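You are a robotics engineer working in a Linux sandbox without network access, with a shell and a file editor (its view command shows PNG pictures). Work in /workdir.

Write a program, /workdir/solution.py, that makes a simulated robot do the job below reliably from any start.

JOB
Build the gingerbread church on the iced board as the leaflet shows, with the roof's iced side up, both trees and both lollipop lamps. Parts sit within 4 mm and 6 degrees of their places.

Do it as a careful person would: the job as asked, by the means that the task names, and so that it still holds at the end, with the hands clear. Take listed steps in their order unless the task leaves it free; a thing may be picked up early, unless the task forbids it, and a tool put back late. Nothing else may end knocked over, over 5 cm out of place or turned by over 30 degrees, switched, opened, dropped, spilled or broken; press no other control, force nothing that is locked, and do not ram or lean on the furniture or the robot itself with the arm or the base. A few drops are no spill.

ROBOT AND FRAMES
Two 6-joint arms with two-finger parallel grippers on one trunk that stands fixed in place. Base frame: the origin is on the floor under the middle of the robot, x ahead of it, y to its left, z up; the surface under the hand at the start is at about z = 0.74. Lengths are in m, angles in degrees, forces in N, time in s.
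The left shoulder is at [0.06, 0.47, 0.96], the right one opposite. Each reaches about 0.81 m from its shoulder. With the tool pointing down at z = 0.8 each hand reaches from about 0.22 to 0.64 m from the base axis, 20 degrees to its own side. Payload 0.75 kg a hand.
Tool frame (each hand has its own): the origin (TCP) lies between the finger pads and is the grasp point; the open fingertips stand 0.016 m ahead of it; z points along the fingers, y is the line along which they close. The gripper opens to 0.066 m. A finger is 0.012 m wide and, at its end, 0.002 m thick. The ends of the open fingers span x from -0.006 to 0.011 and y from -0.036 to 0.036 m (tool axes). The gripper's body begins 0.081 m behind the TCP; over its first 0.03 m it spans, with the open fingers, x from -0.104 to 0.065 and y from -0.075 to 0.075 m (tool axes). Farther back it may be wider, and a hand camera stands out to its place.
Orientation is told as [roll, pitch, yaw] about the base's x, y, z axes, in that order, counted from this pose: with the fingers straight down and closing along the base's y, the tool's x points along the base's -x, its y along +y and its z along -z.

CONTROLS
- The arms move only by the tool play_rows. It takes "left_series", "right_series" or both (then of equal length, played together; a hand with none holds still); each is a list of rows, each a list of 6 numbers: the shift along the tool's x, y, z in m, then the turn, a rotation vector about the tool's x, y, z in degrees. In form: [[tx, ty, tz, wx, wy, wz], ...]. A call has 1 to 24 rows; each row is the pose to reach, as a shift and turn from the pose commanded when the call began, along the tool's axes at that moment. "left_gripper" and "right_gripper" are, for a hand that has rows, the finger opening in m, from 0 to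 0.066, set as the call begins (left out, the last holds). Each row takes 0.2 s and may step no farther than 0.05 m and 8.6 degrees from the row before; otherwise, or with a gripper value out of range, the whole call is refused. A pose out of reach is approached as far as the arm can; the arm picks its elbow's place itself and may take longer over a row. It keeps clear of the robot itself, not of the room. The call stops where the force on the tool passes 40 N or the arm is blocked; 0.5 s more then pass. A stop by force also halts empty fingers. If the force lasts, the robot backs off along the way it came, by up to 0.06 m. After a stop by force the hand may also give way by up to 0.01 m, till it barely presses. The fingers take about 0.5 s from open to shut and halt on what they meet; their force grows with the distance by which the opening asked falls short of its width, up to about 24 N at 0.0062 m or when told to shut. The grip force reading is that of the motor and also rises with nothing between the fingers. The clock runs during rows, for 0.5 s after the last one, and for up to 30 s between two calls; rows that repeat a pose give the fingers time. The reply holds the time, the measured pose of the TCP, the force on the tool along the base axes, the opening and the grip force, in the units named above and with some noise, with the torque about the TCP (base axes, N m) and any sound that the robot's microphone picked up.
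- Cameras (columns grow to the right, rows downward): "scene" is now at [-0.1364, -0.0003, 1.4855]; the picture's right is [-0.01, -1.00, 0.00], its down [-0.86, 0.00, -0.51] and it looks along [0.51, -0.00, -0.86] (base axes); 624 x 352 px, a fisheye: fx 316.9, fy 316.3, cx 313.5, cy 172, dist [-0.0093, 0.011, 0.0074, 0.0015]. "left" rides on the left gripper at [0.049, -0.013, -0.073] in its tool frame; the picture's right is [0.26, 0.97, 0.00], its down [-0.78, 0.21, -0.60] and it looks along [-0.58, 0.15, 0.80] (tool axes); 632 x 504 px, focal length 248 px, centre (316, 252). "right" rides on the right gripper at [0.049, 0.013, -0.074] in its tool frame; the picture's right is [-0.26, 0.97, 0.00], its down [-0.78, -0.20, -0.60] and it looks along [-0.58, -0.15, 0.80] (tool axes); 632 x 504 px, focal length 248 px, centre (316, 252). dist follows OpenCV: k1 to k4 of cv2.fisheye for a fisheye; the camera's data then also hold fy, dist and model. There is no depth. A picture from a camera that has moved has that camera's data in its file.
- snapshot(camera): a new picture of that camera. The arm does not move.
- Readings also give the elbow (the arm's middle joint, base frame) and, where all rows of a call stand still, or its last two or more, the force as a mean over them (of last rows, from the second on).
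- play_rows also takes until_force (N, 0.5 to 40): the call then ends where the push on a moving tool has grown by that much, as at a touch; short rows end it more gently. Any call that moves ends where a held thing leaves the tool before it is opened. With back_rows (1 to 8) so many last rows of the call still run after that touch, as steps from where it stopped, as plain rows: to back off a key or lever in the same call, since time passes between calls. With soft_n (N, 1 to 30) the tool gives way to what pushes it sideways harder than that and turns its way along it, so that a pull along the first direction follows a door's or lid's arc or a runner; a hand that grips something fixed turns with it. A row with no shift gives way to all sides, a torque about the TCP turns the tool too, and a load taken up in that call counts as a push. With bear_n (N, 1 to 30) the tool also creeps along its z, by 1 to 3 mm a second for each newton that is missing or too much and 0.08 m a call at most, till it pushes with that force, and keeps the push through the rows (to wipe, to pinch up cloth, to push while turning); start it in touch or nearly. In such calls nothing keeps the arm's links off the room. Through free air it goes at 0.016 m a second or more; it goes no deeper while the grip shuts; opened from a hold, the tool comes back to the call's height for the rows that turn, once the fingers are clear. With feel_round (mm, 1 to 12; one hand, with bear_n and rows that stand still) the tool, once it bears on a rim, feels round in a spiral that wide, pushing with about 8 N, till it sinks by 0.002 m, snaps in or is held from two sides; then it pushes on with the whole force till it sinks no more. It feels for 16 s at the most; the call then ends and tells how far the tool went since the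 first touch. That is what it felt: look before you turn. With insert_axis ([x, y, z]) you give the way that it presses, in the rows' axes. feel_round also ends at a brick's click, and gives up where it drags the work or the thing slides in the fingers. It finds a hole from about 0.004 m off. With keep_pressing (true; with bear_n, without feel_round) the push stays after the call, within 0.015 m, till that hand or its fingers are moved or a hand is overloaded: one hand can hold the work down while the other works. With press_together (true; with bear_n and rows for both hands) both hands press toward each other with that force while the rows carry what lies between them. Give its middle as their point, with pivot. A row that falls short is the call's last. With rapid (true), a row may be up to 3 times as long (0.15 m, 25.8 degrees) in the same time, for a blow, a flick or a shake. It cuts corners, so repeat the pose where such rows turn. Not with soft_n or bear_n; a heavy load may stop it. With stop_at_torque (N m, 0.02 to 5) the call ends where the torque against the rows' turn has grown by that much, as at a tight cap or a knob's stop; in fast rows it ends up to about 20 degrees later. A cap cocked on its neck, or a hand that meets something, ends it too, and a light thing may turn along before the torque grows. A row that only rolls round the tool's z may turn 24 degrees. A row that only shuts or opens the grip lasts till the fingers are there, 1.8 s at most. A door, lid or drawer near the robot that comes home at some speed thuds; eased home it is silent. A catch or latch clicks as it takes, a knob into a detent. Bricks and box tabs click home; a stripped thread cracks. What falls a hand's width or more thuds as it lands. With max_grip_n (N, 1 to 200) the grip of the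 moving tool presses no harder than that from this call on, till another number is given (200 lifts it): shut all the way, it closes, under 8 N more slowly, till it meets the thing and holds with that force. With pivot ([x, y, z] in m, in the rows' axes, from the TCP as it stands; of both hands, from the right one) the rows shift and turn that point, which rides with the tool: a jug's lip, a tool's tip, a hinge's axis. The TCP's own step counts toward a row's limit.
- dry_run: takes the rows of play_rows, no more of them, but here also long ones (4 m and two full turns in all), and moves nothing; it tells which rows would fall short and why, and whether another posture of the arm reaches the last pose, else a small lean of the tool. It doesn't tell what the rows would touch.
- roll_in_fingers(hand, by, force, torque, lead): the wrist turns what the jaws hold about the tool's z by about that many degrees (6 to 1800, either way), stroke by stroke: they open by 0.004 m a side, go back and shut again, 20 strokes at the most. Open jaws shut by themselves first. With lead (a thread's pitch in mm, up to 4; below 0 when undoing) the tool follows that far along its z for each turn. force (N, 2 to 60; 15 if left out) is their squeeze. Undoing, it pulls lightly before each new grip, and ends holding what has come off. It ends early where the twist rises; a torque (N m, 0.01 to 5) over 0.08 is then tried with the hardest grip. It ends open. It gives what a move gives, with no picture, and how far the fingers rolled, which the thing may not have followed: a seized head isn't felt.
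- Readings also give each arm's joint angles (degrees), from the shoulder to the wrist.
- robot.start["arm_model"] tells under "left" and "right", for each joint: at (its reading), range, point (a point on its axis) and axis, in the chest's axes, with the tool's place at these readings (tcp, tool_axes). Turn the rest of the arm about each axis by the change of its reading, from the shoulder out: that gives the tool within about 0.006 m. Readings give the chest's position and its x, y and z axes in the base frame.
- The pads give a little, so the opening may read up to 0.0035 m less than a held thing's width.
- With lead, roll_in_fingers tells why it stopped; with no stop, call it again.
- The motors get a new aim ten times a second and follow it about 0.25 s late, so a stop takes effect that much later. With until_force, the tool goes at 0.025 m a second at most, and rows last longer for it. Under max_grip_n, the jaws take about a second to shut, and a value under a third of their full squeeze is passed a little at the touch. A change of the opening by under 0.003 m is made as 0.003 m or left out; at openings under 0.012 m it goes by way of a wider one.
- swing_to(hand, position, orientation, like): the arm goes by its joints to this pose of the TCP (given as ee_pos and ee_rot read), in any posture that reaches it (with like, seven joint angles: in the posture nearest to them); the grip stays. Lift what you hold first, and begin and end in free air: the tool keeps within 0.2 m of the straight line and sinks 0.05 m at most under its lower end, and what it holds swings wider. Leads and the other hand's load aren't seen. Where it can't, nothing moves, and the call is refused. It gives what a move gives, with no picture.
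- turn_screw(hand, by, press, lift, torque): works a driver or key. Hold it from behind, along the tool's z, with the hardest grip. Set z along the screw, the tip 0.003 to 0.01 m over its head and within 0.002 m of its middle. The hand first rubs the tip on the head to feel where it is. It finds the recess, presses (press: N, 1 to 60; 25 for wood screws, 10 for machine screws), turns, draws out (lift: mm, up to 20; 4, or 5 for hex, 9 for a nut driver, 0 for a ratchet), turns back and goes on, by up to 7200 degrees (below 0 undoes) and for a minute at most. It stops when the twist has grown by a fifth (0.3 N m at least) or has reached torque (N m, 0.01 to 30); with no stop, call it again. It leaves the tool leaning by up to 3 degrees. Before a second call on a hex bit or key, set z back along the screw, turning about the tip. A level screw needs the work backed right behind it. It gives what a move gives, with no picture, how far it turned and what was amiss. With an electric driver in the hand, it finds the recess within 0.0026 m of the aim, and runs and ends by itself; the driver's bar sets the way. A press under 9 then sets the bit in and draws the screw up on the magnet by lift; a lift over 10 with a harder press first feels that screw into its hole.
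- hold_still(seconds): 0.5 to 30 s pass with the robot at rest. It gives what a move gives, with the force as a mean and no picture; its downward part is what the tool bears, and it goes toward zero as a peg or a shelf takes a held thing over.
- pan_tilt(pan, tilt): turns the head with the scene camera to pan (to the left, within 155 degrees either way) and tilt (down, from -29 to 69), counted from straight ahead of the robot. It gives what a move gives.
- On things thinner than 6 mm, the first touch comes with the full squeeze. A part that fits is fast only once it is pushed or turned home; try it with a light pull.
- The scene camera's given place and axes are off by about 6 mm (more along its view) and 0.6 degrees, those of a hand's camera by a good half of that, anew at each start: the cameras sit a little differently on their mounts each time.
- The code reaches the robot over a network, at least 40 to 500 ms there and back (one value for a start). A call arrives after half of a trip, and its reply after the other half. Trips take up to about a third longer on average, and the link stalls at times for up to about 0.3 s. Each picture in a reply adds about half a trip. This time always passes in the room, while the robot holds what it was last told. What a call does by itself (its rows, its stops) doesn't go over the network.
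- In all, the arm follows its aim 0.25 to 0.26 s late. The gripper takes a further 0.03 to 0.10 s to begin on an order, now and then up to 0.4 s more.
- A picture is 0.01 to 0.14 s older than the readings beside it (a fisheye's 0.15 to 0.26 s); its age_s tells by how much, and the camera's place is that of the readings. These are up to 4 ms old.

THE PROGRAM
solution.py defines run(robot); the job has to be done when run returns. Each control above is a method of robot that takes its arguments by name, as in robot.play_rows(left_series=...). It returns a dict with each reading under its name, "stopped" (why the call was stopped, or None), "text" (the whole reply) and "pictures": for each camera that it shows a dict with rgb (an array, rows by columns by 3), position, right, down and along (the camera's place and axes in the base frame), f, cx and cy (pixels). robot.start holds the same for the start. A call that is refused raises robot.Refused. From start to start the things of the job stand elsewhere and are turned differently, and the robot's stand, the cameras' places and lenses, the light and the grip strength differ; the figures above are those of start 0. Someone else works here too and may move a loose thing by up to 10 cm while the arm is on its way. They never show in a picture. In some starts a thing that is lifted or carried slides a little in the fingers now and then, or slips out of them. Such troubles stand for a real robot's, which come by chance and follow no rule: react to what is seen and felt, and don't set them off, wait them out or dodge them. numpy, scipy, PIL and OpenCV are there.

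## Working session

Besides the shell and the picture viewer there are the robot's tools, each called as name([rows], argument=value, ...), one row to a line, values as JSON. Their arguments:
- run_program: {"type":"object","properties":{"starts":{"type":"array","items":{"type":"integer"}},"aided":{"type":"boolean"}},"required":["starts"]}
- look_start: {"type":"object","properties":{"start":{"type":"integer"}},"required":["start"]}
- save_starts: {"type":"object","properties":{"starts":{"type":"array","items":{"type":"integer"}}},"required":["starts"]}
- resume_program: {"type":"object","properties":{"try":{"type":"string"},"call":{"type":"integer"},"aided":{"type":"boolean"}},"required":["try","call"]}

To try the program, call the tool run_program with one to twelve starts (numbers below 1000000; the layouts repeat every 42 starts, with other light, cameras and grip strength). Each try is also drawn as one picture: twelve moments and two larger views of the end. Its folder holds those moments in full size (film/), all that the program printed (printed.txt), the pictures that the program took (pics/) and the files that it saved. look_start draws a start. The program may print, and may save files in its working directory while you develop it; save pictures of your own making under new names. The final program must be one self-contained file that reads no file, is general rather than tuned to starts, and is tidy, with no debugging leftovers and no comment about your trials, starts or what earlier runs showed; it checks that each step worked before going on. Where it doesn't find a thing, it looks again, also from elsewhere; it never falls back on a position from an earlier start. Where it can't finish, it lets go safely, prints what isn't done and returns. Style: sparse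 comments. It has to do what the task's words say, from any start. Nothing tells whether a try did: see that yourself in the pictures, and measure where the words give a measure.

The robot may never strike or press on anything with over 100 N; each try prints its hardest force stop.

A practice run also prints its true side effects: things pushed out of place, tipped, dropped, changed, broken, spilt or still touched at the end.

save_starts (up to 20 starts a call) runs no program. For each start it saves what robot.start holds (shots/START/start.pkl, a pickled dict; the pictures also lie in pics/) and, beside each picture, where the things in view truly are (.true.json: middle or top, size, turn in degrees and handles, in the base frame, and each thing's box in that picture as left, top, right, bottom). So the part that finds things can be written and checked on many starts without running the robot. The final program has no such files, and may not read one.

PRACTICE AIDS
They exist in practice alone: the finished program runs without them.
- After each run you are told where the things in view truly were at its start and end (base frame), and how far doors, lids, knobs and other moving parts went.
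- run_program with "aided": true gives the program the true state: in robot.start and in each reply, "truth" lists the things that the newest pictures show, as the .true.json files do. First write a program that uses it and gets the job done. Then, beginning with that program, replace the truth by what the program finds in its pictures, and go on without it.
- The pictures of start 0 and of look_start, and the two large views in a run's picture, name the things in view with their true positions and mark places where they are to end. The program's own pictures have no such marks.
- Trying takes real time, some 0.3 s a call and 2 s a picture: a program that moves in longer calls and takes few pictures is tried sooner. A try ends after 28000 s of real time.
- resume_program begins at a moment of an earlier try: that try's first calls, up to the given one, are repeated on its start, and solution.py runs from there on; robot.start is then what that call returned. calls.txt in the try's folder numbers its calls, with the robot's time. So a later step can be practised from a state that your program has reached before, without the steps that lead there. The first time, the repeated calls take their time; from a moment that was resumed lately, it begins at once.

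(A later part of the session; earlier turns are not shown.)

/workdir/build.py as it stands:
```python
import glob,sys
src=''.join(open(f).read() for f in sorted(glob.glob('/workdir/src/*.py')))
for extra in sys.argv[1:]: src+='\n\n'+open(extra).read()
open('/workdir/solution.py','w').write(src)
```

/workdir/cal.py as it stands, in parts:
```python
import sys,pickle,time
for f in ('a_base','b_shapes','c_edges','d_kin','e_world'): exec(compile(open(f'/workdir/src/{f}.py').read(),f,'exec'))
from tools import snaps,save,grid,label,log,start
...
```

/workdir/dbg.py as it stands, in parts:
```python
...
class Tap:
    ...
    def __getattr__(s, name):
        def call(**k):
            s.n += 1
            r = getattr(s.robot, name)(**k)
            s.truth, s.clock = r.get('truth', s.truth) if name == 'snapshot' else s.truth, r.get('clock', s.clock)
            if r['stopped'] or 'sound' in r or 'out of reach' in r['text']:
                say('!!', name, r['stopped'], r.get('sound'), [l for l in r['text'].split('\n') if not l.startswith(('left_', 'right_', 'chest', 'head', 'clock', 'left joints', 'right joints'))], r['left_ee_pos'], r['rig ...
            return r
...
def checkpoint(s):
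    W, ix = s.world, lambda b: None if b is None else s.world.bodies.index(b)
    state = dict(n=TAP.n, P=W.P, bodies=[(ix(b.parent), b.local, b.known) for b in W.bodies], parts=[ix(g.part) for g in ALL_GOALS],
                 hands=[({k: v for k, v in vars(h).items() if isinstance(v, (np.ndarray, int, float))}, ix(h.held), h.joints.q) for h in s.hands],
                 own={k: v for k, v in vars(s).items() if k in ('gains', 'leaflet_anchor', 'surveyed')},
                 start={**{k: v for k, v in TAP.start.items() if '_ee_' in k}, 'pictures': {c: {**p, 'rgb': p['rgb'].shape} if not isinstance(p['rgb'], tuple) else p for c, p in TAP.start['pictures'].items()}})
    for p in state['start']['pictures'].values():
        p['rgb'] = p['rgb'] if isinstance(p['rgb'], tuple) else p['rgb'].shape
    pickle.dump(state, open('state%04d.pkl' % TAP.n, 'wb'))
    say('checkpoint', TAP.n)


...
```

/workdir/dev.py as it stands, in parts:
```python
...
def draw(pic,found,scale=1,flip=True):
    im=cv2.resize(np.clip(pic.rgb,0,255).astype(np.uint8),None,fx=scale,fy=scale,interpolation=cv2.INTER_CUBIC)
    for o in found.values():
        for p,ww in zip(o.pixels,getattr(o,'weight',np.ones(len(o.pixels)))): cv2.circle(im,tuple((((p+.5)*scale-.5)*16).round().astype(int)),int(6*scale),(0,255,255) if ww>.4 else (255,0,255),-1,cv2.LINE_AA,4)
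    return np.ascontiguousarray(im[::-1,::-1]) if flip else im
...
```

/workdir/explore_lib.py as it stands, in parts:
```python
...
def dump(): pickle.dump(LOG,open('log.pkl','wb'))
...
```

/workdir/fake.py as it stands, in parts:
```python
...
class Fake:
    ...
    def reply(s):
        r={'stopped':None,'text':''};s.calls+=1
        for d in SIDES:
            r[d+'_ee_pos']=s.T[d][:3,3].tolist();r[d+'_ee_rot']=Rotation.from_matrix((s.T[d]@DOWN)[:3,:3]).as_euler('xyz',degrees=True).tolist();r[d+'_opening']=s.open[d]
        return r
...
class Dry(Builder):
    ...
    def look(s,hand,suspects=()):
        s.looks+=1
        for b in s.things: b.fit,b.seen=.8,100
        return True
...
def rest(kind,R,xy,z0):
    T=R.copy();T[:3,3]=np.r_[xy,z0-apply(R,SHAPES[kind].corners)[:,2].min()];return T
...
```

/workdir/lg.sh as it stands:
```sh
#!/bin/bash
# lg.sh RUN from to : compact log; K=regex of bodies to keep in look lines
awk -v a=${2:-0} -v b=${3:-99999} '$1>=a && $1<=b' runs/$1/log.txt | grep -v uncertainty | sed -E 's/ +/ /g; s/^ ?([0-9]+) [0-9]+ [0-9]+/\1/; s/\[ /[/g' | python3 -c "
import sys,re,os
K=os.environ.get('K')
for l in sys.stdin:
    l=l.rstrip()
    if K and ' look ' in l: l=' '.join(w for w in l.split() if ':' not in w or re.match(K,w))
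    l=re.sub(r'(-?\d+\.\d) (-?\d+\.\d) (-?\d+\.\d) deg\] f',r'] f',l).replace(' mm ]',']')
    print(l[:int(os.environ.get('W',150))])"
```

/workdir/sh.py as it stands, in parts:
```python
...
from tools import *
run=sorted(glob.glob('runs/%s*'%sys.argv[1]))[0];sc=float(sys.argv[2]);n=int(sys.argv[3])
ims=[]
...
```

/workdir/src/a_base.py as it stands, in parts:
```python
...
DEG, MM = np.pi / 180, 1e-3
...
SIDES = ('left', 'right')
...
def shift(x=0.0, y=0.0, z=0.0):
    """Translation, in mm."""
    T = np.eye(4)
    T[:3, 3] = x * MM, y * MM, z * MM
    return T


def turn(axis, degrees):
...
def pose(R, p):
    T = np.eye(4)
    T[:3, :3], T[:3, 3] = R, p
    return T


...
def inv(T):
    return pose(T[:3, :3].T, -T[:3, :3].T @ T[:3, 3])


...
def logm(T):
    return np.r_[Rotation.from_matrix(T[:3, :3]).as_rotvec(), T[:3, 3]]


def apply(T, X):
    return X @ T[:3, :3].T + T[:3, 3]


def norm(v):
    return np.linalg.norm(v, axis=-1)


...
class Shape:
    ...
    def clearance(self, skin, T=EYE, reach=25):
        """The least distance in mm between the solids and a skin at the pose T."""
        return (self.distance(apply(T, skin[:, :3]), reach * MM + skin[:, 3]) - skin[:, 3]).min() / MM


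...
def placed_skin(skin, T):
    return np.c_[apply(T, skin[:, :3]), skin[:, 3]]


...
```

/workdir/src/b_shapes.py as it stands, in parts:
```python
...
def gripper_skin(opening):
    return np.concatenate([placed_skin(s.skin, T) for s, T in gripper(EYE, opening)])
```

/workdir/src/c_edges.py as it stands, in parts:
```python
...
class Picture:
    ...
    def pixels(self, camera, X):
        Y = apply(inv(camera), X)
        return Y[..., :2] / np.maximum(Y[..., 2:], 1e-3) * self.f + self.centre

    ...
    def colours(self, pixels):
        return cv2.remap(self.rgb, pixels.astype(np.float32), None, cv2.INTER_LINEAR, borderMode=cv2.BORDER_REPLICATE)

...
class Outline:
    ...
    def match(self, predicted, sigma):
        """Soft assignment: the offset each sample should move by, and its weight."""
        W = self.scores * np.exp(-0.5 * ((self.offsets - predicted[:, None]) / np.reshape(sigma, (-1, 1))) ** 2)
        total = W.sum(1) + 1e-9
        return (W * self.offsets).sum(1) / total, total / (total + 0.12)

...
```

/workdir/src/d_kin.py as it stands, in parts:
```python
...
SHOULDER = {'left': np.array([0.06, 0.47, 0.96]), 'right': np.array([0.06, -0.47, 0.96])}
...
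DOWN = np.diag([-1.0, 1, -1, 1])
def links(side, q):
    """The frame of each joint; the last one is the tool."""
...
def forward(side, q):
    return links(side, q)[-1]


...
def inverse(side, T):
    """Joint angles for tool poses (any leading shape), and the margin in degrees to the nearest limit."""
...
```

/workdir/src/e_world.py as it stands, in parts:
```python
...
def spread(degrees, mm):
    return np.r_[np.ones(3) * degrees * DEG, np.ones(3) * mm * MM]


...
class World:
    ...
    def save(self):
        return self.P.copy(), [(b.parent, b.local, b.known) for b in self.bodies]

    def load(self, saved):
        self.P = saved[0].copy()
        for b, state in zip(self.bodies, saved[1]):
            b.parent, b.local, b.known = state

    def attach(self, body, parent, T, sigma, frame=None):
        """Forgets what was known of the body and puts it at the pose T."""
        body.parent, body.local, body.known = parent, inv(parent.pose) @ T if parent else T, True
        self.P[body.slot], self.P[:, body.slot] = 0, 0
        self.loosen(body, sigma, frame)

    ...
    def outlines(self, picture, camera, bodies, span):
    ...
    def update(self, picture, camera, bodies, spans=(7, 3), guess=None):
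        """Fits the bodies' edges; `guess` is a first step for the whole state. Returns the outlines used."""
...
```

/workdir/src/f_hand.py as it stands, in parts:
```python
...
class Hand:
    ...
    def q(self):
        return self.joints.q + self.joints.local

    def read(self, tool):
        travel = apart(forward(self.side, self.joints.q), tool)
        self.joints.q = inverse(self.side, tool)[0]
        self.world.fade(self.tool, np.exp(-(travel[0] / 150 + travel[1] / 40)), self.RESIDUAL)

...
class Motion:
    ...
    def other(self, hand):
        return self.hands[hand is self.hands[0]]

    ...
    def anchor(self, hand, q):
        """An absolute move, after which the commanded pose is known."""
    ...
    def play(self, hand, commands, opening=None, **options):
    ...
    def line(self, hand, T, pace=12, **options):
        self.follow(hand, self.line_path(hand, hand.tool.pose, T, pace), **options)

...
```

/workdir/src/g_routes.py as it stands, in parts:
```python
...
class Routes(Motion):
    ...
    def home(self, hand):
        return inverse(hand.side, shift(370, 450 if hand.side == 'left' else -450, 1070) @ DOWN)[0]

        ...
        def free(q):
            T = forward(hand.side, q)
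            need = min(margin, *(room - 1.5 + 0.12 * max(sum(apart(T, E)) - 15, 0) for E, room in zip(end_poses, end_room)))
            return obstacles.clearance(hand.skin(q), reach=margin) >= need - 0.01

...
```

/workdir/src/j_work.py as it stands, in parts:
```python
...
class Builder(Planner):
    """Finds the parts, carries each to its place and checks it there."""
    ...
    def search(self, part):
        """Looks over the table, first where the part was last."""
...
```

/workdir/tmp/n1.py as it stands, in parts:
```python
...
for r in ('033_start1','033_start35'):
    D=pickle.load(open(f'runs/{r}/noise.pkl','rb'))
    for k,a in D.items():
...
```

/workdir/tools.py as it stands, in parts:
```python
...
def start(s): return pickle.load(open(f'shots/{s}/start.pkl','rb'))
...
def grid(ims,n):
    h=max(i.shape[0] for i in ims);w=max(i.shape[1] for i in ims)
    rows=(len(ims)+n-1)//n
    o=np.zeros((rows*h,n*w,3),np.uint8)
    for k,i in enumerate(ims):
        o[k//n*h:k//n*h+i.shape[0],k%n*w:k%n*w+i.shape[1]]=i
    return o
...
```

View /workdir/tmp/a.png

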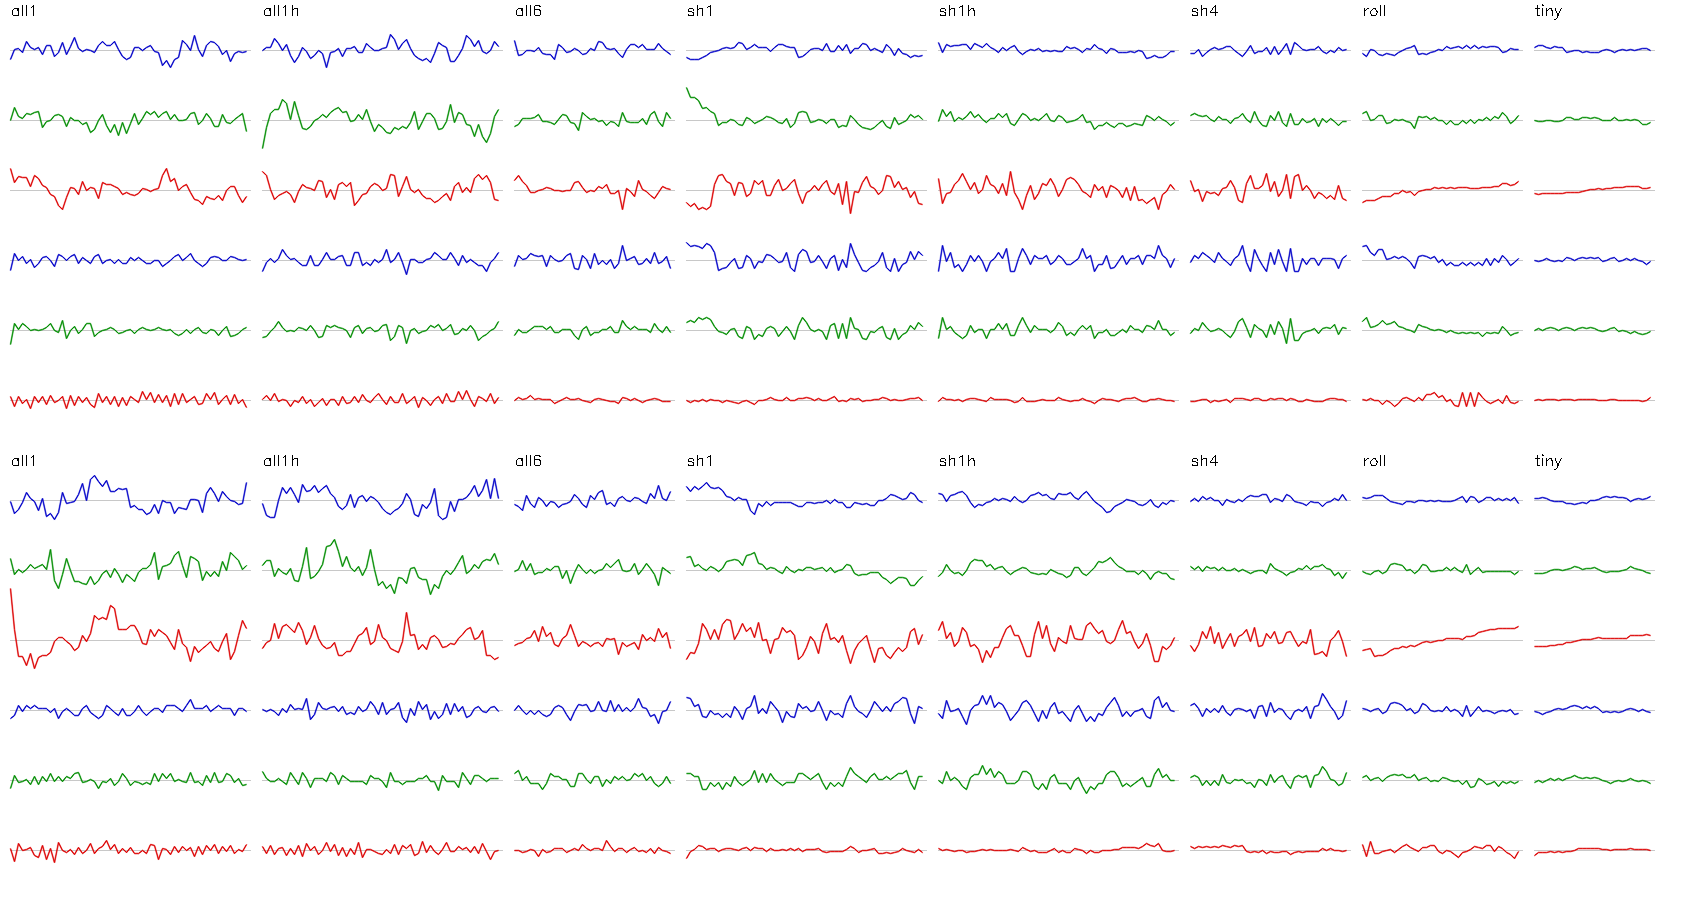

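```bash
cd /workdir && cat > tmp/noise.py <<'E'

def run(robot):
    import pickle
    B = Builder(robot)
    hand = B.hands[0]
    B.anchor(B.hands[1], B.home(B.hands[1]))
    T0 = shift(380, 150, 1030) @ turn('z', -90) @ turn('y', 15) @ DOWN
    B.anchor(hand, inverse('left', T0)[0])
    out = {}
    for step, rows in ((4, 24), (4, 12), (4, 6), (4, 3), (4, 1), (1, 1), (1, 6), (8, 24), (2, 2)):
        B.line(hand, T0)
        B.line(hand, shift(z=-15) @ T0, 3)
        C = forward('left', hand.command)
        rec = []
        for k in range(int(min(120 / step, 40))):
            B.play(hand, [inverse('left', shift(z=-step * (k + t)) @ C)[0] for t in np.arange(1, rows + 1) / rows])
            rec.append(np.r_[hand.command, hand.joints.q, B.reply['clock']])
        out[step, rows] = np.array(rec)
    pickle.dump(out, open('noise.pkl', 'wb'))
E
python3 build.py tmp/noise.py; cat > tmp/n2.py <<'E'
import sys,glob
for f in ('a_base','d_kin'): exec(open(f'src/{f}.py').read())
import pickle
np.set_printoptions(suppress=True,precision=2,linewidth=220)
im=np.full((900,1700,3),255,np.uint8)
for row,r in enumerate(sorted(glob.glob('runs/%s*'%sys.argv[1]))):
    D=pickle.load(open(f'{r}/noise.pkl','rb'));x0=10
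    for k,a in D.items():
        e=np.array([np.r_[(forward('left',q[6:12])-forward('left',q[:6]))[:3,3]/MM, logm(pose((forward('left',q[6:12])@inv(forward('left',q[:6])))[:3,:3],np.zeros(3)))[:3]/DEG*4] for q in a])
        n=e-e.mean(0);d=np.diff(e,axis=0)
        print(r[9:],'%-8s'%(k,),'step sd mm',d[:,:3].std(0),'deg',d[:,3:].std(0)/4,'mean',d[:,:3].mean(0),' sd',n[:,:3].std(0))
        for j in range(6):
            y=row*450+50+j*70
            cv2.line(im,(x0,y),(x0+5*len(a),y),(200,200,200))
            cv2.polylines(im,[np.c_[x0+5*np.arange(len(a)),y-14*n[:,j]].astype(np.int32)],False,[(200,0,0),(0,140,0),(0,0,220)][j%3],1,cv2.LINE_AA)
        cv2.putText(im,str(k),(x0,row*450+15),0,.5,(0,0,0));x0+=5*len(a)+22
cv2.imwrite('tmp/a.png',im)
E
```

```text
(no output)
```

run_program(starts=[1,35], aided=true)

```text
start 1: the program ran to its end; ended at 716 s after 305 calls; force stops 0; side effects: none; picture: runs/034_start1/film.png
truly, at the start (base frame, m): iced cake board middle [0.439, 0.123, 0.751], turned -90.0 degrees; gingerbread gable middle [0.51, 0.53, 0.804], turned 0.0 degrees; nave wall middle [0.51, 0.396, 0.781], turned 0.0 degrees; roof panel middle [0.34, 0.53, 0.785], turned 0.0 degrees; tower wall middle [0.545, -0.066, 0.81], turned 0.0 degrees; tower wall middle [0.544, -0.2, 0.81], turned 0.0 degrees; cookie tree half middle [0.43, -0.066, 0.779], turned 0.0 degrees; cookie tree half middle [0.429, -0.2, 0.785], turned 0.0 degrees; lollipop middle [0.439, 0.579, 0.749], turned 52.0 degrees; gingerbread gable middle [0.51, 0.464, 0.804], turned 0.0 degrees; nave wall middle [0.51, 0.33, 0.781], turned 0.0 degrees; roof panel middle [0.34, 0.464, 0.785], turned 0.0 degrees; tower wall middle [0.545, -0.132, 0.81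], turned 0.0 degrees; tower wall middle [0.544, -0.266, 0.81], turned 0.0 degrees; cookie tree half middle [0.43, -0.132, 0.779], turned 0.0 degrees; cookie tree half middle [0.429, -0.266, 0.785], turned 0.0 degrees
truly, at the end (base frame, m): iced cake board middle [0.439, 0.123, 0.751], turned -90.0 degrees; gingerbread gable middle [0.51, 0.53, 0.804], turned 0.0 degrees; nave wall middle [0.51, 0.396, 0.781], turned 0.0 degrees; roof panel middle [0.34, 0.53, 0.785], turned 0.0 degrees; tower wall middle [0.545, -0.066, 0.81], turned 0.0 degrees; tower wall middle [0.544, -0.2, 0.81], turned 0.0 degrees; cookie tree half middle [0.43, -0.066, 0.779], turned 0.0 degrees; cookie tree half middle [0.429, -0.2, 0.785], turned 0.0 degrees; lollipop middle [0.439, 0.579, 0.749], turned 52.0 degrees; gingerbread gable middle [0.51, 0.464, 0.804], turned 0.0 degrees; nave wall middle [0.51, 0.33, 0.781], turned 0.0 degrees; roof panel middle [0.34, 0.464, 0.785], turned 0.0 degrees; tower wall middle [0.545, -0.132, 0.81], turned 0.0 degrees; tower wall middle [0.544, -0.266, 0.81], turned 0.0 degrees; cookie tree half middle [0.43, -0.132, 0.779], turned 0.0 degrees; cookie tree half middle [0.429, -0.266, 0.785], turned 0.0 degrees

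start 35: the program ran to its end; ended at 636 s after 305 calls; force stops 0; side effects: none; picture: runs/034_start35/film.png
truly, at the start (base frame, m): iced cake board middle [0.409, 0.14, 0.751], turned -90.0 degrees; gingerbread gable middle [0.46, 0.53, 0.804], turned 0.0 degrees; nave wall middle [0.46, 0.396, 0.781], turned 0.0 degrees; roof panel middle [0.29, 0.53, 0.785], turned 0.0 degrees; tower wall middle [0.482, -0.058, 0.81], turned -1.0 degrees; tower wall middle [0.481, -0.192, 0.81], turned -1.0 degrees; cookie tree half middle [0.367, -0.057, 0.779], turned -1.0 degrees; cookie tree half middle [0.366, -0.191, 0.785], turned -1.0 degrees; lollipop middle [0.25, 0.33, 0.782], turned -90.0 degrees; gingerbread gable middle [0.46, 0.464, 0.804], turned 0.0 degrees; nave wall middle [0.46, 0.33, 0.781], turned 0.0 degrees; roof panel middle [0.29, 0.464, 0.785], turned 0.0 degrees; tower wall middle [0.481, -0.124, 0.81], turned -1.0 degrees; tower wall middle [0.48, -0.258, 0.81], turned -1.0 degrees; cookie tree half middle [0.366, -0.123, 0.779], turned -1.0 degrees; cookie tree half middle [0.365, -0.257, 0.785], turned -1.0 degrees
truly, at the end (base frame, m): iced cake board middle [0.409, 0.14, 0.751], turned -90.0 degrees; gingerbread gable middle [0.46, 0.53, 0.804], turned 0.0 degrees; nave wall middle [0.46, 0.396, 0.781], turned 0.0 degrees; roof panel middle [0.29, 0.53, 0.785], turned 0.0 degrees; tower wall middle [0.482, -0.058, 0.81], turned -1.0 degrees; tower wall middle [0.481, -0.192, 0.81], turned -1.0 degrees; cookie tree half middle [0.367, -0.057, 0.779], turned -1.0 degrees; cookie tree half middle [0.366, -0.191, 0.785], turned -1.0 degrees; lollipop middle [0.25, 0.33, 0.782], turned -90.0 degrees;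 gingerbread gable middle [0.46, 0.464, 0.804], turned 0.0 degrees; nave wall middle [0.46, 0.33, 0.781], turned 0.0 degrees; roof panel middle [0.29, 0.464, 0.785], turned 0.0 degrees; tower wall middle [0.481, -0.124, 0.81], turned -1.0 degrees; tower wall middle [0.48, -0.258, 0.81], turned -1.0 degrees; cookie tree half middle [0.366, -0.123, 0.779], turned -1.0 degrees; cookie tree half middle [0.365, -0.257, 0.785], turned -1.0 degrees
```

```bash
cd /workdir && python3 tmp/n2.py 034
```

```text
start1 (4, 24)  step sd mm [0.41 0.38 0.71] deg [0.1  0.1  0.06] mean [-0.11  0.03  0.31]  sd [0.97 0.35 3.23]
start1 (4, 12)  step sd mm [0.26 0.38 0.69] deg [0.08 0.05 0.07] mean [-0.06 -0.01  0.  ]  sd [0.52 0.32 0.47]
start1 (4, 6)   step sd mm [0.41 0.45 0.95] deg [0.1  0.08 0.06] mean [-0.1   0.03  0.34]  sd [0.92 0.42 3.91]
start1 (4, 3)   step sd mm [0.28 0.34 0.63] deg [0.06 0.06 0.06] mean [0.05 0.02 0.01]  sd [0.33 0.44 0.63]
start1 (4, 1)   step sd mm [0.29 0.32 0.68] deg [0.07 0.07 0.06] mean [-0.08  0.02  0.15]  sd [0.77 0.32 1.95]
start1 (1, 1)   step sd mm [0.2  0.3  0.65] deg [0.08 0.07 0.04] mean [-0.03  0.03  0.09]  sd [0.39 0.45 1.05]
start1 (1, 6)   step sd mm [0.2  0.23 0.71] deg [0.07 0.06 0.05] mean [-0.01  0.04 -0.04]  sd [0.29 0.69 1.12]
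start1 (8, 24)  step sd mm [0.3  0.39 0.72] deg [0.09 0.07 0.09] mean [-0.05  0.02  0.33]  sd [0.37 0.3  1.59]
start1 (2, 2)   step sd mm [0.33 0.43 0.83] deg [0.09 0.08 0.06] mean [-0.02 -0.01  0.07]  sd [0.24 0.29 1.43]
start35 (4, 24)  step sd mm [0.37 0.5  0.92] deg [0.13 0.11 0.07] mean [-0.03  0.04 -0.03]  sd [0.31 0.47 0.66]
start35 (4, 12)  step sd mm [0.36 0.41 0.78] deg [0.09 0.1  0.08] mean [-0.06  0.16  0.33]  sd [0.39 1.08 3.47]
start35 (4, 6)   step sd mm [0.33 0.31 0.93] deg [0.1  0.08 0.06] mean [ 0.01 -0.    0.  ]  sd [0.38 0.5  0.79]
start35 (4, 3)   step sd mm [0.51 0.48 1.19] deg [0.11 0.1  0.08] mean [-0.08  0.05  0.36]  sd [0.8  0.58 3.69]
start35 (4, 1)   step sd mm [0.47 0.44 0.76] deg [0.08 0.08 0.07] mean [-0.08  0.04  0.36]  sd [0.88 0.64 4.27]
start35 (1, 1)   step sd mm [0.27 0.32 0.75] deg [0.07 0.07 0.06] mean [-0.04  0.04  0.08]  sd [0.61 0.62 1.23]
start35 (1, 6)   step sd mm [0.27 0.35 0.79] deg [0.08 0.09 0.04] mean [ 0.01 -0.01 -0.02]  sd [0.31 0.31 0.67]
start35 (8, 24)  step sd mm [0.38 0.36 1.13] deg [0.16 0.15 0.04] mean [-0.16  0.01  0.66]  sd [0.77 0.31 3.28]
start35 (2, 2)   step sd mm [0.31 0.32 0.77] deg [0.06 0.06 0.04] mean [ 0.   -0.02  0.07]  sd [0.27 0.36 0.8 ]
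```

View /workdir/tmp/a.png

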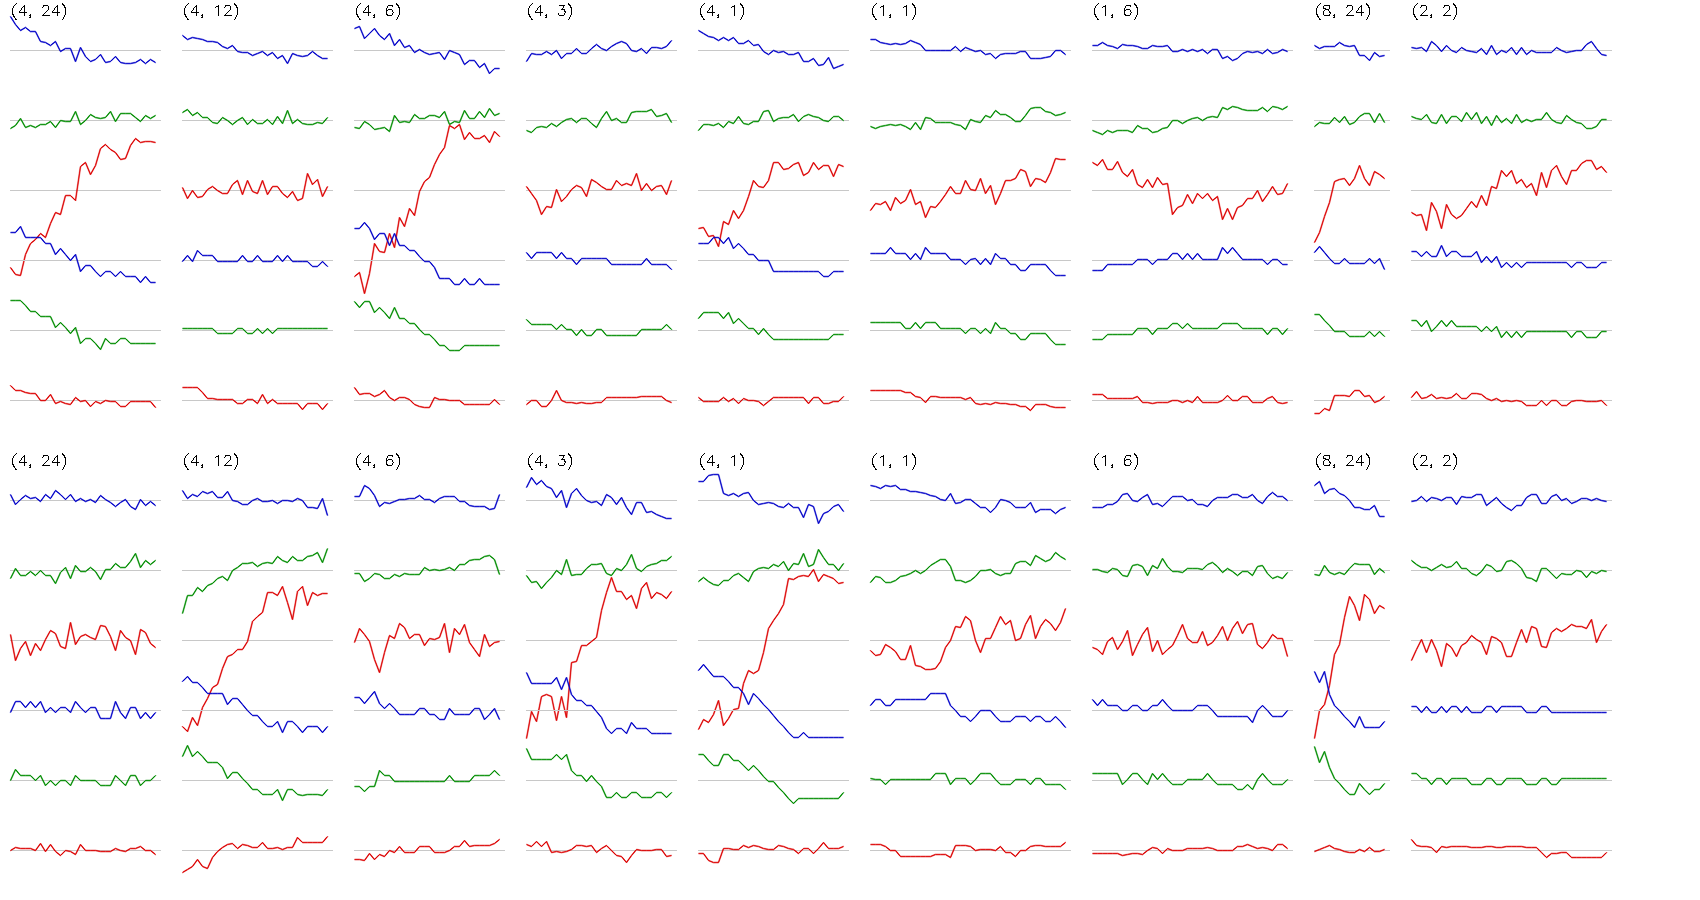

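```bash
cd /workdir
grep -h '!!' runs/03[02]_*/log.txt runs/02*/log.txt 2>/dev/null | grep -i 'reach' | sed -E 's/ +/ /g' | cut -c1-520 | head -12; cat > tmp/body.py <<'E'
from dev import *
for r,n in (('032_start5',348),('032_start5',964)):
    M=pickle.load(open(f'runs/{r}/moves.pkl','rb'))
    for m in M:
        if n-3<=m[0]<=n+1: print(r,m[0],m[1],m[5]/DEG,[(F[:3,3]*1000).round() for F in links(m[1],m[5])[2:]], forward(m[1],m[5])[:3,2], forward(m[1],m[5])[:3,0])
E
python3 tmp/body.py; W=200 ./lg.sh 032_start5 340 350
```

```text
 322 984 865 !! play_rows None None ["right hand out of reach, approached as far as the arm can: row 15 (row 15: the arm would meet the robot's body; short by 0.007 m and 2.0 degrees)"] [0.375, 0.4536, 1.0708] [0.2522, -0.3319, 0.9201]
 559 1779 1467 !! play_rows None None ["right hand out of reach, approached as far as the arm can: row 4 (row 4: the arm would meet the robot's body; short by 0.006 m and 3.0 degrees)"] [0.3678, 0.4543, 1.0719] [0.2956, -0.4531, 0.8723]
 348 920 773 !! play_rows None None ["left hand out of reach, approached as far as the arm can: row 3 (row 3: the arm would meet the robot's body; short by 0.004 m and 0.0 degrees)"] [0.2848, 0.5322, 0.832] [0.3708, -0.453, 1.0679]
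 964 2751 2284 !! play_rows None None ["left hand out of reach, approached as far as the arm can: row 13 (row 13: the arm would meet the robot's body; short by 0.013 m and 2.0 degrees)"] [0.2254, 0.4611, 0.9115] [0.3697, -0.4531, 1.0678]
032_start5 347 left [  20.06  -12.81  154.35  -12.88   23.69 -146.94] [array([  52.,  467., 1266.]), array([ 227.,  531., 1031.]), array([ 227.,  531., 1031.]), array([283., 532., 839.])] [ 0.28  0.01 -0.96] [ 0.96 -0.03  0.28]
032_start5 962 left [  1.25  21.92 110.97 -60.2   37.18 -51.88] [array([ 227.,  474., 1216.]), array([ 447.,  478., 1012.]), array([ 447.,  478., 1012.]), array([525., 375., 860.])] [ 0.39 -0.52 -0.76] [ 0.04 -0.82  0.58]
342 checkpoint 342
342 ===== 9 roof panel
342 plan l [-2. 0. 70.] dir [0.26 -0. -0.97] release [-0.0 0.1 -0.4 mm 18.0 -0.0 -0.0 deg]
345 look l letr1:44/203 ga6:55/12 ropa8:78/235 caca9:60/93 lo21:75/122
346 grip l 22 -> 21.0
347 line l off [-0.3 -0.4 -0.4] f [1.2 0.5 1.8]
348 !! play_rows None None ["left hand out of reach, approached as far as the arm can: row 3 (row 3: the arm would meet the robot's body; short by 0.004 m and 0.0 degrees)"] [0.2848, 0.5322, 0.832] [0
349 anchor left adrift False off [0.06 0.03 0.07 -0.18 0.18 0.14]
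349 FAILED in line the left arm stopped: out of reach
349 FAILED in close_on the left arm stopped: out of reach
349 FAILED in take the left arm stopped: out of reach
349 FAILED in carry the left arm stopped: out of reach
```

```bash
cd /workdir && cat > tmp/probe.py <<'E'

def run(robot):
    import pickle
    B = Builder(robot)
    B.surveyed = True
    out = []
    rng = np.random.default_rng(int(robot.start['left_ee_pos'][0] * 1e4))
    for hand in B.hands:
        B.anchor(hand, B.home(hand))
    for hand, e in zip(B.hands, (1, -1)):
        n = 0
        obstacles = B.obstacles(arms=[B.other(hand)])
        A = forward(hand.side, hand.command)
        while n < 220:
            x, y, z, yaw, tilt, roll = rng.uniform((170, -50, 770, 0, 0, 0), (340, 700, 1050, 360, 80, 360))
            T = shift(x, e * y, z) @ turn('z', yaw) @ turn('y', tilt) @ DOWN @ turn('z', roll)
            q, m = inverse(hand.side, T)
            if m < 0 or obstacles.clearance(hand.skin(q)) < 0:
                continue
            skin = hand.skin(q)[6:]
            low = skin[skin[:, 2] < 1.02]
            if not len(low) or (norm(low[:, :2] - SHOULDER[hand.side][:2]).min() > 0.15 and rng.random() < 0.9):
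                continue
            n += 1
            qs = [hand.command + (q - hand.command) * t for t in np.arange(1, 25) / 24]
            rows = [np.r_[t[3:], t[:3] / DEG].tolist() for t in (logm(inv(A) @ forward(hand.side, p)) for p in qs)]
            try:
                text = robot.dry_run(**{hand.side + '_series': rows})['text']
            except robot.Refused as r:
                text = 'REFUSED ' + str(r)
            out.append((hand.side, np.array(qs), text))
    pickle.dump(out, open('probe.pkl', 'wb'))
E
python3 build.py tmp/probe.py
```

```text
(no output)
```

run_program(starts=[5], aided=true)

```text
start 5: the program ran to its end; ended at 58 s after 442 calls; force stops 0; side effects: none; picture: runs/035_start5/film.png
truly, at the start (base frame, m): iced cake board middle [0.36, 0.137, 0.751], turned 93.0 degrees; gingerbread gable middle [0.46, 0.53, 0.804], turned 0.0 degrees; nave wall middle [0.46, 0.396, 0.781], turned 0.0 degrees; roof panel middle [0.29, 0.53, 0.785], turned 0.0 degrees; tower wall middle [0.484, -0.073, 0.81], turned -3.0 degrees; tower wall middle [0.478, -0.207, 0.81], turned -3.0 degrees; cookie tree half middle [0.369, -0.068, 0.779], turned -3.0 degrees; cookie tree half middle [0.363, -0.202, 0.785], turned -3.0 degrees; lollipop middle [0.25, 0.33, 0.782], turned -90.0 degrees; gingerbread gable middle [0.46, 0.464, 0.804], turned 0.0 degrees; nave wall middle [0.46, 0.33, 0.781], turned 0.0 degrees; roof panel middle [0.29, 0.464, 0.785], turned 0.0 degrees; tower wall middle [0.481, -0.139, 0.81], turned -3.0 degrees; tower wall middle [0.474, -0.273, 0.81], turned -3.0 degrees; cookie tree half middle [0.366, -0.134, 0.779], turned -3.0 degrees; cookie tree half middle [0.36, -0.267, 0.785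], turned -3.0 degrees
truly, at the end (base frame, m): iced cake board middle [0.36, 0.137, 0.751], turned 93.0 degrees; gingerbread gable middle [0.46, 0.53, 0.804], turned 0.0 degrees; nave wall middle [0.46, 0.396, 0.781], turned 0.0 degrees; roof panel middle [0.29, 0.53, 0.785], turned 0.0 degrees; tower wall middle [0.484, -0.073, 0.81], turned -3.0 degrees; tower wall middle [0.478, -0.207, 0.81], turned -3.0 degrees; cookie tree half middle [0.369, -0.068, 0.779], turned -3.0 degrees; cookie tree half middle [0.363, -0.202, 0.785], turned -3.0 degrees; lollipop middle [0.25, 0.33, 0.782], turned -90.0 degrees; gingerbread gable middle [0.46, 0.464, 0.804], turned 0.0 degrees; nave wall middle [0.46, 0.33, 0.781], turned 0.0 degrees; roof panel middle [0.29, 0.464, 0.785], turned 0.0 degrees; tower wall middle [0.481, -0.139, 0.81], turned -3.0 degrees; tower wall middle [0.474, -0.273, 0.81], turned -3.0 degrees; cookie tree half middle [0.366, -0.134, 0.779], turned -3.0 degrees; cookie tree half middle [0.36, -0.267, 0.785], turned -3.0 degrees
```

```bash
cd /workdir && python3 - <<'E'
import pickle,re,collections
D=pickle.load(open('runs/035_start5/probe.pkl','rb'))
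C=collections.Counter(re.sub(r'[-\d.]+','N',t)[:170] for _,_,t in D)
for k,v in C.most_common(8): print(v,k)
print([t for _,_,t in D if 'body' in t][0][:700])
E
```

```text
353 every row is in reach
7 left hand would fall short: row N, N, N, N, N (row N: joint N at its end (N is at the shoulder); short by N m and N degrees; another posture of the arm reaches the last p
6 right hand would fall short: row N, N, N, N, N (row N: joint N at its end (N is at the shoulder); short by N m and N degrees; another posture of the arm reaches the last 
6 right hand would fall short: row N, N (row N: joint N at its end (N is at the shoulder); short by N m and N degrees; another posture of the arm reaches the last pose)
6 right hand would fall short: row N, N, N, N (row N: joint N at its end (N is at the shoulder); short by N m and N degrees; another posture of the arm reaches the last pos
5 left hand would fall short: row N, N (row N: joint N at its end (N is at the shoulder); short by N m and N degrees; another posture of the arm reaches the last pose)
5 left hand would fall short: row N (row N: joint N at its end (N is at the shoulder); short by N m and N degrees; another posture of the arm reaches the last pose)
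5 right hand would fall short: row N, N, N (row N: joint N at its end (N is at the shoulder); short by N m and N degrees; another posture of the arm reaches the last pose)
left hand would fall short: row 20, 21, 22, 23, 24 (row 20: the arm would meet the robot's body; short by 0.004 m and 4.0 degrees; no clear posture reaches the last pose from here; it does with the tool turned by [-24.0, 17.0, -3.0] degrees about the base axes)
```

```bash
cd /workdir && cat > tmp/p2.py <<'E'
from dev import *
import re
D=pickle.load(open('runs/035_start5/probe.pkl','rb'))
def near(side,q):
    F=links(side,q);P=np.r_[placed_skin(gripper_skin(66),F[5])]
    out=[]
    d=norm(P[:,:2]-SHOULDER[side][:2]);k=np.argmin(d+10*np.maximum(P[:,2]-1.0,0))
    return (d[k]*1000).round(),(P[k,:3]*1000).round(),(apply(inv(F[5]),P[k,:3])*1000).round()
J=[];free=[]
for side,qs,t in D:
    m=re.search(r'\(row (\d+): ([^;]*);',t)
    if not m: free.append((side,qs[-1]));continue
    k=int(m[1])-1
    if 'joint' in m[2]: J.append((m[2][:7],(qs[k]/DEG).round(),(qs[k-1]/DEG).round()))
    else: print(side,m[2][-12:],k,*near(side,qs[k]),(qs[k]/DEG).round())
import collections
for j in sorted({x[0] for x in J}):
    A=np.array([x[1] for x in J if x[0]==j]);print(j,len(A));print(A[:5])
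R=sorted((near(s,q) for s,q in free),key=lambda x:x[0])
for r in R[:14]: print('free',*r)
E
python3 tmp/p2.py
```

```text
left robot's body 19 39.0 [ 99. 464. 965.] [-114.  -31. -130.] [-29. -24. 159.  52.  58. 108.]
left robot's body 19 31.0 [ 87. 486. 997.] [-23.  77. -73.] [ 73. -14. 156. -30.  90. -69.]
left robot's body 20 81.0 [113. 531. 915.] [-114.   31. -130.] [ 30. -25. 162. -56.  52. -69.]
left robot's body 20 31.0 [ 91. 471. 998.] [-104.  -28.  -90.] [  27.  -22.  153.  -46.   93. -137.]
left robot's body 18 64.0 [ 56. 534. 965.] [-104.   28.  -90.] [ 74.  -7. 150. -34.  88. -96.]
left robot's body 22 41.0 [ 95. 448. 984.] [  36.   34. -112.] [-75. -59. 166.  35.  67. -85.]
left robot's body 23 32.0 [ 91. 463. 966.] [ 23. -77. -93.] [-25. -57. 162.  -2.  55.  82.]
left robot's body 23 33.0 [ 86. 492. 989.] [ -57.   31. -130.] [  13.  -66.  167.   -2.   47. -135.]
left robot's body 21 34.0 [ 91. 456. 998.] [ -8. -77. -93.] [-51. -42. 157.  41.  93.  30.]
left robot's body 21 129.0 [ 98. 594. 996.] [ 66.  17. -76.] [104. -19. 146. -57. 101.  80.]
left robot's body 21 50.0 [110. 465. 961.] [ 23.  77. -93.] [ -56.  -45.  163.   49.   71. -135.]
left robot's body 21 104.0 [164. 461. 880.] [12. 41.  2.] [ 28.  20. 138. -28.  90.  -1.]
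left robot's body 22 68.0 [116. 508. 922.] [  8. -77. -93.] [ 70. -29. 165. -54.  55. 156.]
right robot's body 23 106.0 [  81. -573.  993.] [ -8. -77. -73.] [-105.  -28.  147.   50.   99.    1.]
right robot's body 23 124.0 [ 115. -581. 1000.] [ 66. -17. -76.] [-104.  -33.  151.   63.   90.  -74.]
right this posture 19 129.0 [ 138. -367.  998.] [-114.   31. -130.] [ 10. -12. 151.  92.  71. 135.]
right robot's body 21 101.0 [ 139. -533. 1001.] [-70.  28. -90.] [-42. -11. 144.  38. 103. 128.]
right robot's body 20 77.0 [ 135. -484.  922.] [ 31. -62. -52.] [-41.   3. 151.  39.  91. -25.]
right robot's body 23 141.0 [ 157. -572.  920.] [-104.  -28.  -90.] [-44.  28. 132.  37.  88. 108.]
right robot's body 21 74.0 [ 134. -468.  880.] [-114.   31. -130.] [ 20.  -4. 162. -72.  81. -46.]
right this posture 20 150.0 [ 195. -534.  978.] [-114.  -31. -130.] [-49. -27. 149.  89.  57.  78.]
joint 4 2
[[ 21.  -2. 158. 121.  59.  96.]
 [ 18. -10. 147. 119.  50. 112.]]
joint 6 64
[[  27.   -9.  142.  -38.   35. -128.]
 [  51.  -14.  142.  -39.   79. -114.]
 [  62.  -23.  136.  -31.   78. -118.]
 [ -10.  -22.  150.   79.   45.  121.]
 [ -80.   36.   69.   17.   97.  100.]]
free 39.0 [ 93. 449. 977.] [ -8. -77. -93.]
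free 39.0 [ 90. 445. 986.] [-114.  -31. -130.]
free 47.0 [ 107. -475.  998.] [-23. -77. -93.]
free 49.0 [ 94. 506. 973.] [ 23.  77. -93.]
free 49.0 [ 96. 437. 998.] [-114.  -31. -130.]
free 51.0 [ 110. -479.  951.] [ 66. -17. -96.]
free 53.0 [ 98. 508. 947.] [-114.   31. -130.]
free 53.0 [107. 494. 995.] [ 23. -77. -73.]
free 54.0 [111. 490. 999.] [  34.  -33. -152.]
free 54.0 [ 113. -478.  970.] [ -8.  77. -93.]
free 55.0 [ 115. -475.  989.] [ -95.   31. -130.]
free 61.0 [ 121. -463.  985.] [-109.  -30. -110.]
free 66.0 [126. 465. 981.] [-23. -77. -73.]
free 67.0 [114. 431. 997.] [-23.  77. -93.]
```

```bash
cd /workdir && cat > rp.py <<'E'
"""Offline access to a run's pictures with the world of a checkpoint."""
from dev import *
import json
class Still:
    class Refused(Exception): pass
def builder(run,n):
    st=pickle.load(open(f'runs/{run}/state{n:04d}.pkl','rb'));R=Still()
    R.start={**st['start'],'pictures':{c:{**p,'rgb':np.zeros(p['rgb'],np.uint8)} for c,p in st['start']['pictures'].items()}}
    B=Builder(R);W=B.world;W.P=st['P'].copy()
    for b,(parent,local,known) in zip(W.bodies,st['bodies']): b.parent,b.local,b.known=None if parent is None else W.bodies[parent],local,known
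    for g,k in zip(B.goals,st['parts']): g.part=None if k is None else W.bodies[k]
    for h,(values,held,q) in zip(B.hands,st['hands']):
        vars(h).update({k:v for k,v in values.items() if np.shape(v)==np.shape(getattr(h,k))});h.held,h.joints.q=None if held is None else W.bodies[held],q
    vars(B).update(st['own']);B.run=run
    calls=[l.split() for l in open(f'runs/{run}/calls.txt')];ids=[int(c[0]) for c in calls if 'snapshot' in c[-1]]
    B.files=dict(zip(ids,[f for f in sorted(glob.glob(f'runs/{run}/pics/*.json'),key=lambda f:int(os.path.basename(f).split('_')[0])) if '/000_' not in f and 'true' not in f]))
    B.moves=pickle.load(open(f'runs/{run}/moves.pkl','rb'))
    return B
def shot(B,n):
    f=B.files[n];d=json.load(open(f));d['rgb']=load(f[:-4]+'png');side=f[:-5].split('_')[-1];hand=B.hands[SIDES.index(side)]
    for m in B.moves:
        if m[0]<=n: B.hands[SIDES.index(m[1])].joints.q=m[5]
    B.robot.snapshot=lambda camera:{'pictures':{camera:d}}
    return hand
E
cat > tmp/d1.py <<'E'
from rp import *
ims=[]
for run,st,ns in (('032_start19',379,(372,374,376)),('032_start27',358,(354,356,358))):
    st=min((int(f[-8:-4]) for f in glob.glob(f'runs/{run}/state*.pkl')),key=lambda k:abs(k-st))
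    B=builder(run,st);b=[p for p in B.parts if not p.known][0];B.world.attach(b,B.board,b.pose,spread(.2,.2))
    for n in [k for k in B.files if ns[0]-1<=k<=ns[-1]][-3:]:
        h=shot(B,n);pic=B.look(h);o=B.world.outlines(pic,h.camera,[b],3).get(b)
        if not o: continue
        o.weight=o.match(np.zeros(len(o.hue)),.9)[1];d=o.behind!=o.hue
        C=pic.colours(o.pixels[:,None]+np.array([-2.5,2.5])[:,None]*o.normal[:,None])
        print(run,n,'fit %.2f'%b.fit,b.seen,'distinct',d.sum(),'w %.2f'%o.weight[d].mean(),'in',np.median(C[d,0],0),'out',np.median(C[d,1],0),'behind',np.bincount(o.behind[d]))
        c=o.pixels.mean(0).astype(int);im=draw(pic,{b:o},3,False);x,y=np.clip(c*3-300,0,[632*3-600,504*3-600])
        ims.append((255*(im[y:y+600,x:x+600][::-1,::-1]/255)**.6).astype(np.uint8))
save('tmp/a.png',grid(ims,3))
E
python3 tmp/d1.py
```

```text
032_start19 372 fit 0.29 92 distinct 38 w 0.35 in [27.74 14.97  7.94] out [49.68 52.36 53.99] behind [ 0  0  0  0  0 38]
032_start19 374 fit 0.26 117 distinct 48 w 0.27 in [24.86 12.28  6.32] out [48.82 51.87 53.82] behind [ 0  0  0  0  0 48]
032_start19 376 fit 0.26 96 distinct 37 w 0.29 in [24.04 11.32  5.99] out [56.19 58.98 61.32] behind [ 0  0  0  0  0 37]
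032_start27 354 fit 0.30 95 distinct 59 w 0.24 in [35.91 20.68 11.46] out [28.69 28.07 26.73] behind [ 0  0  0  0  0 59]
032_start27 356 fit 0.35 85 distinct 62 w 0.34 in [39.99 23.67 13.95] out [51.35 52.36 53.27] behind [ 0  0  0  0  0 62]
032_start27 358 fit 0.38 79 distinct 69 w 0.38 in [37.46 21.97 13.27] out [56.5  58.17 59.65] behind [ 0  0  0  0  0 69]
```

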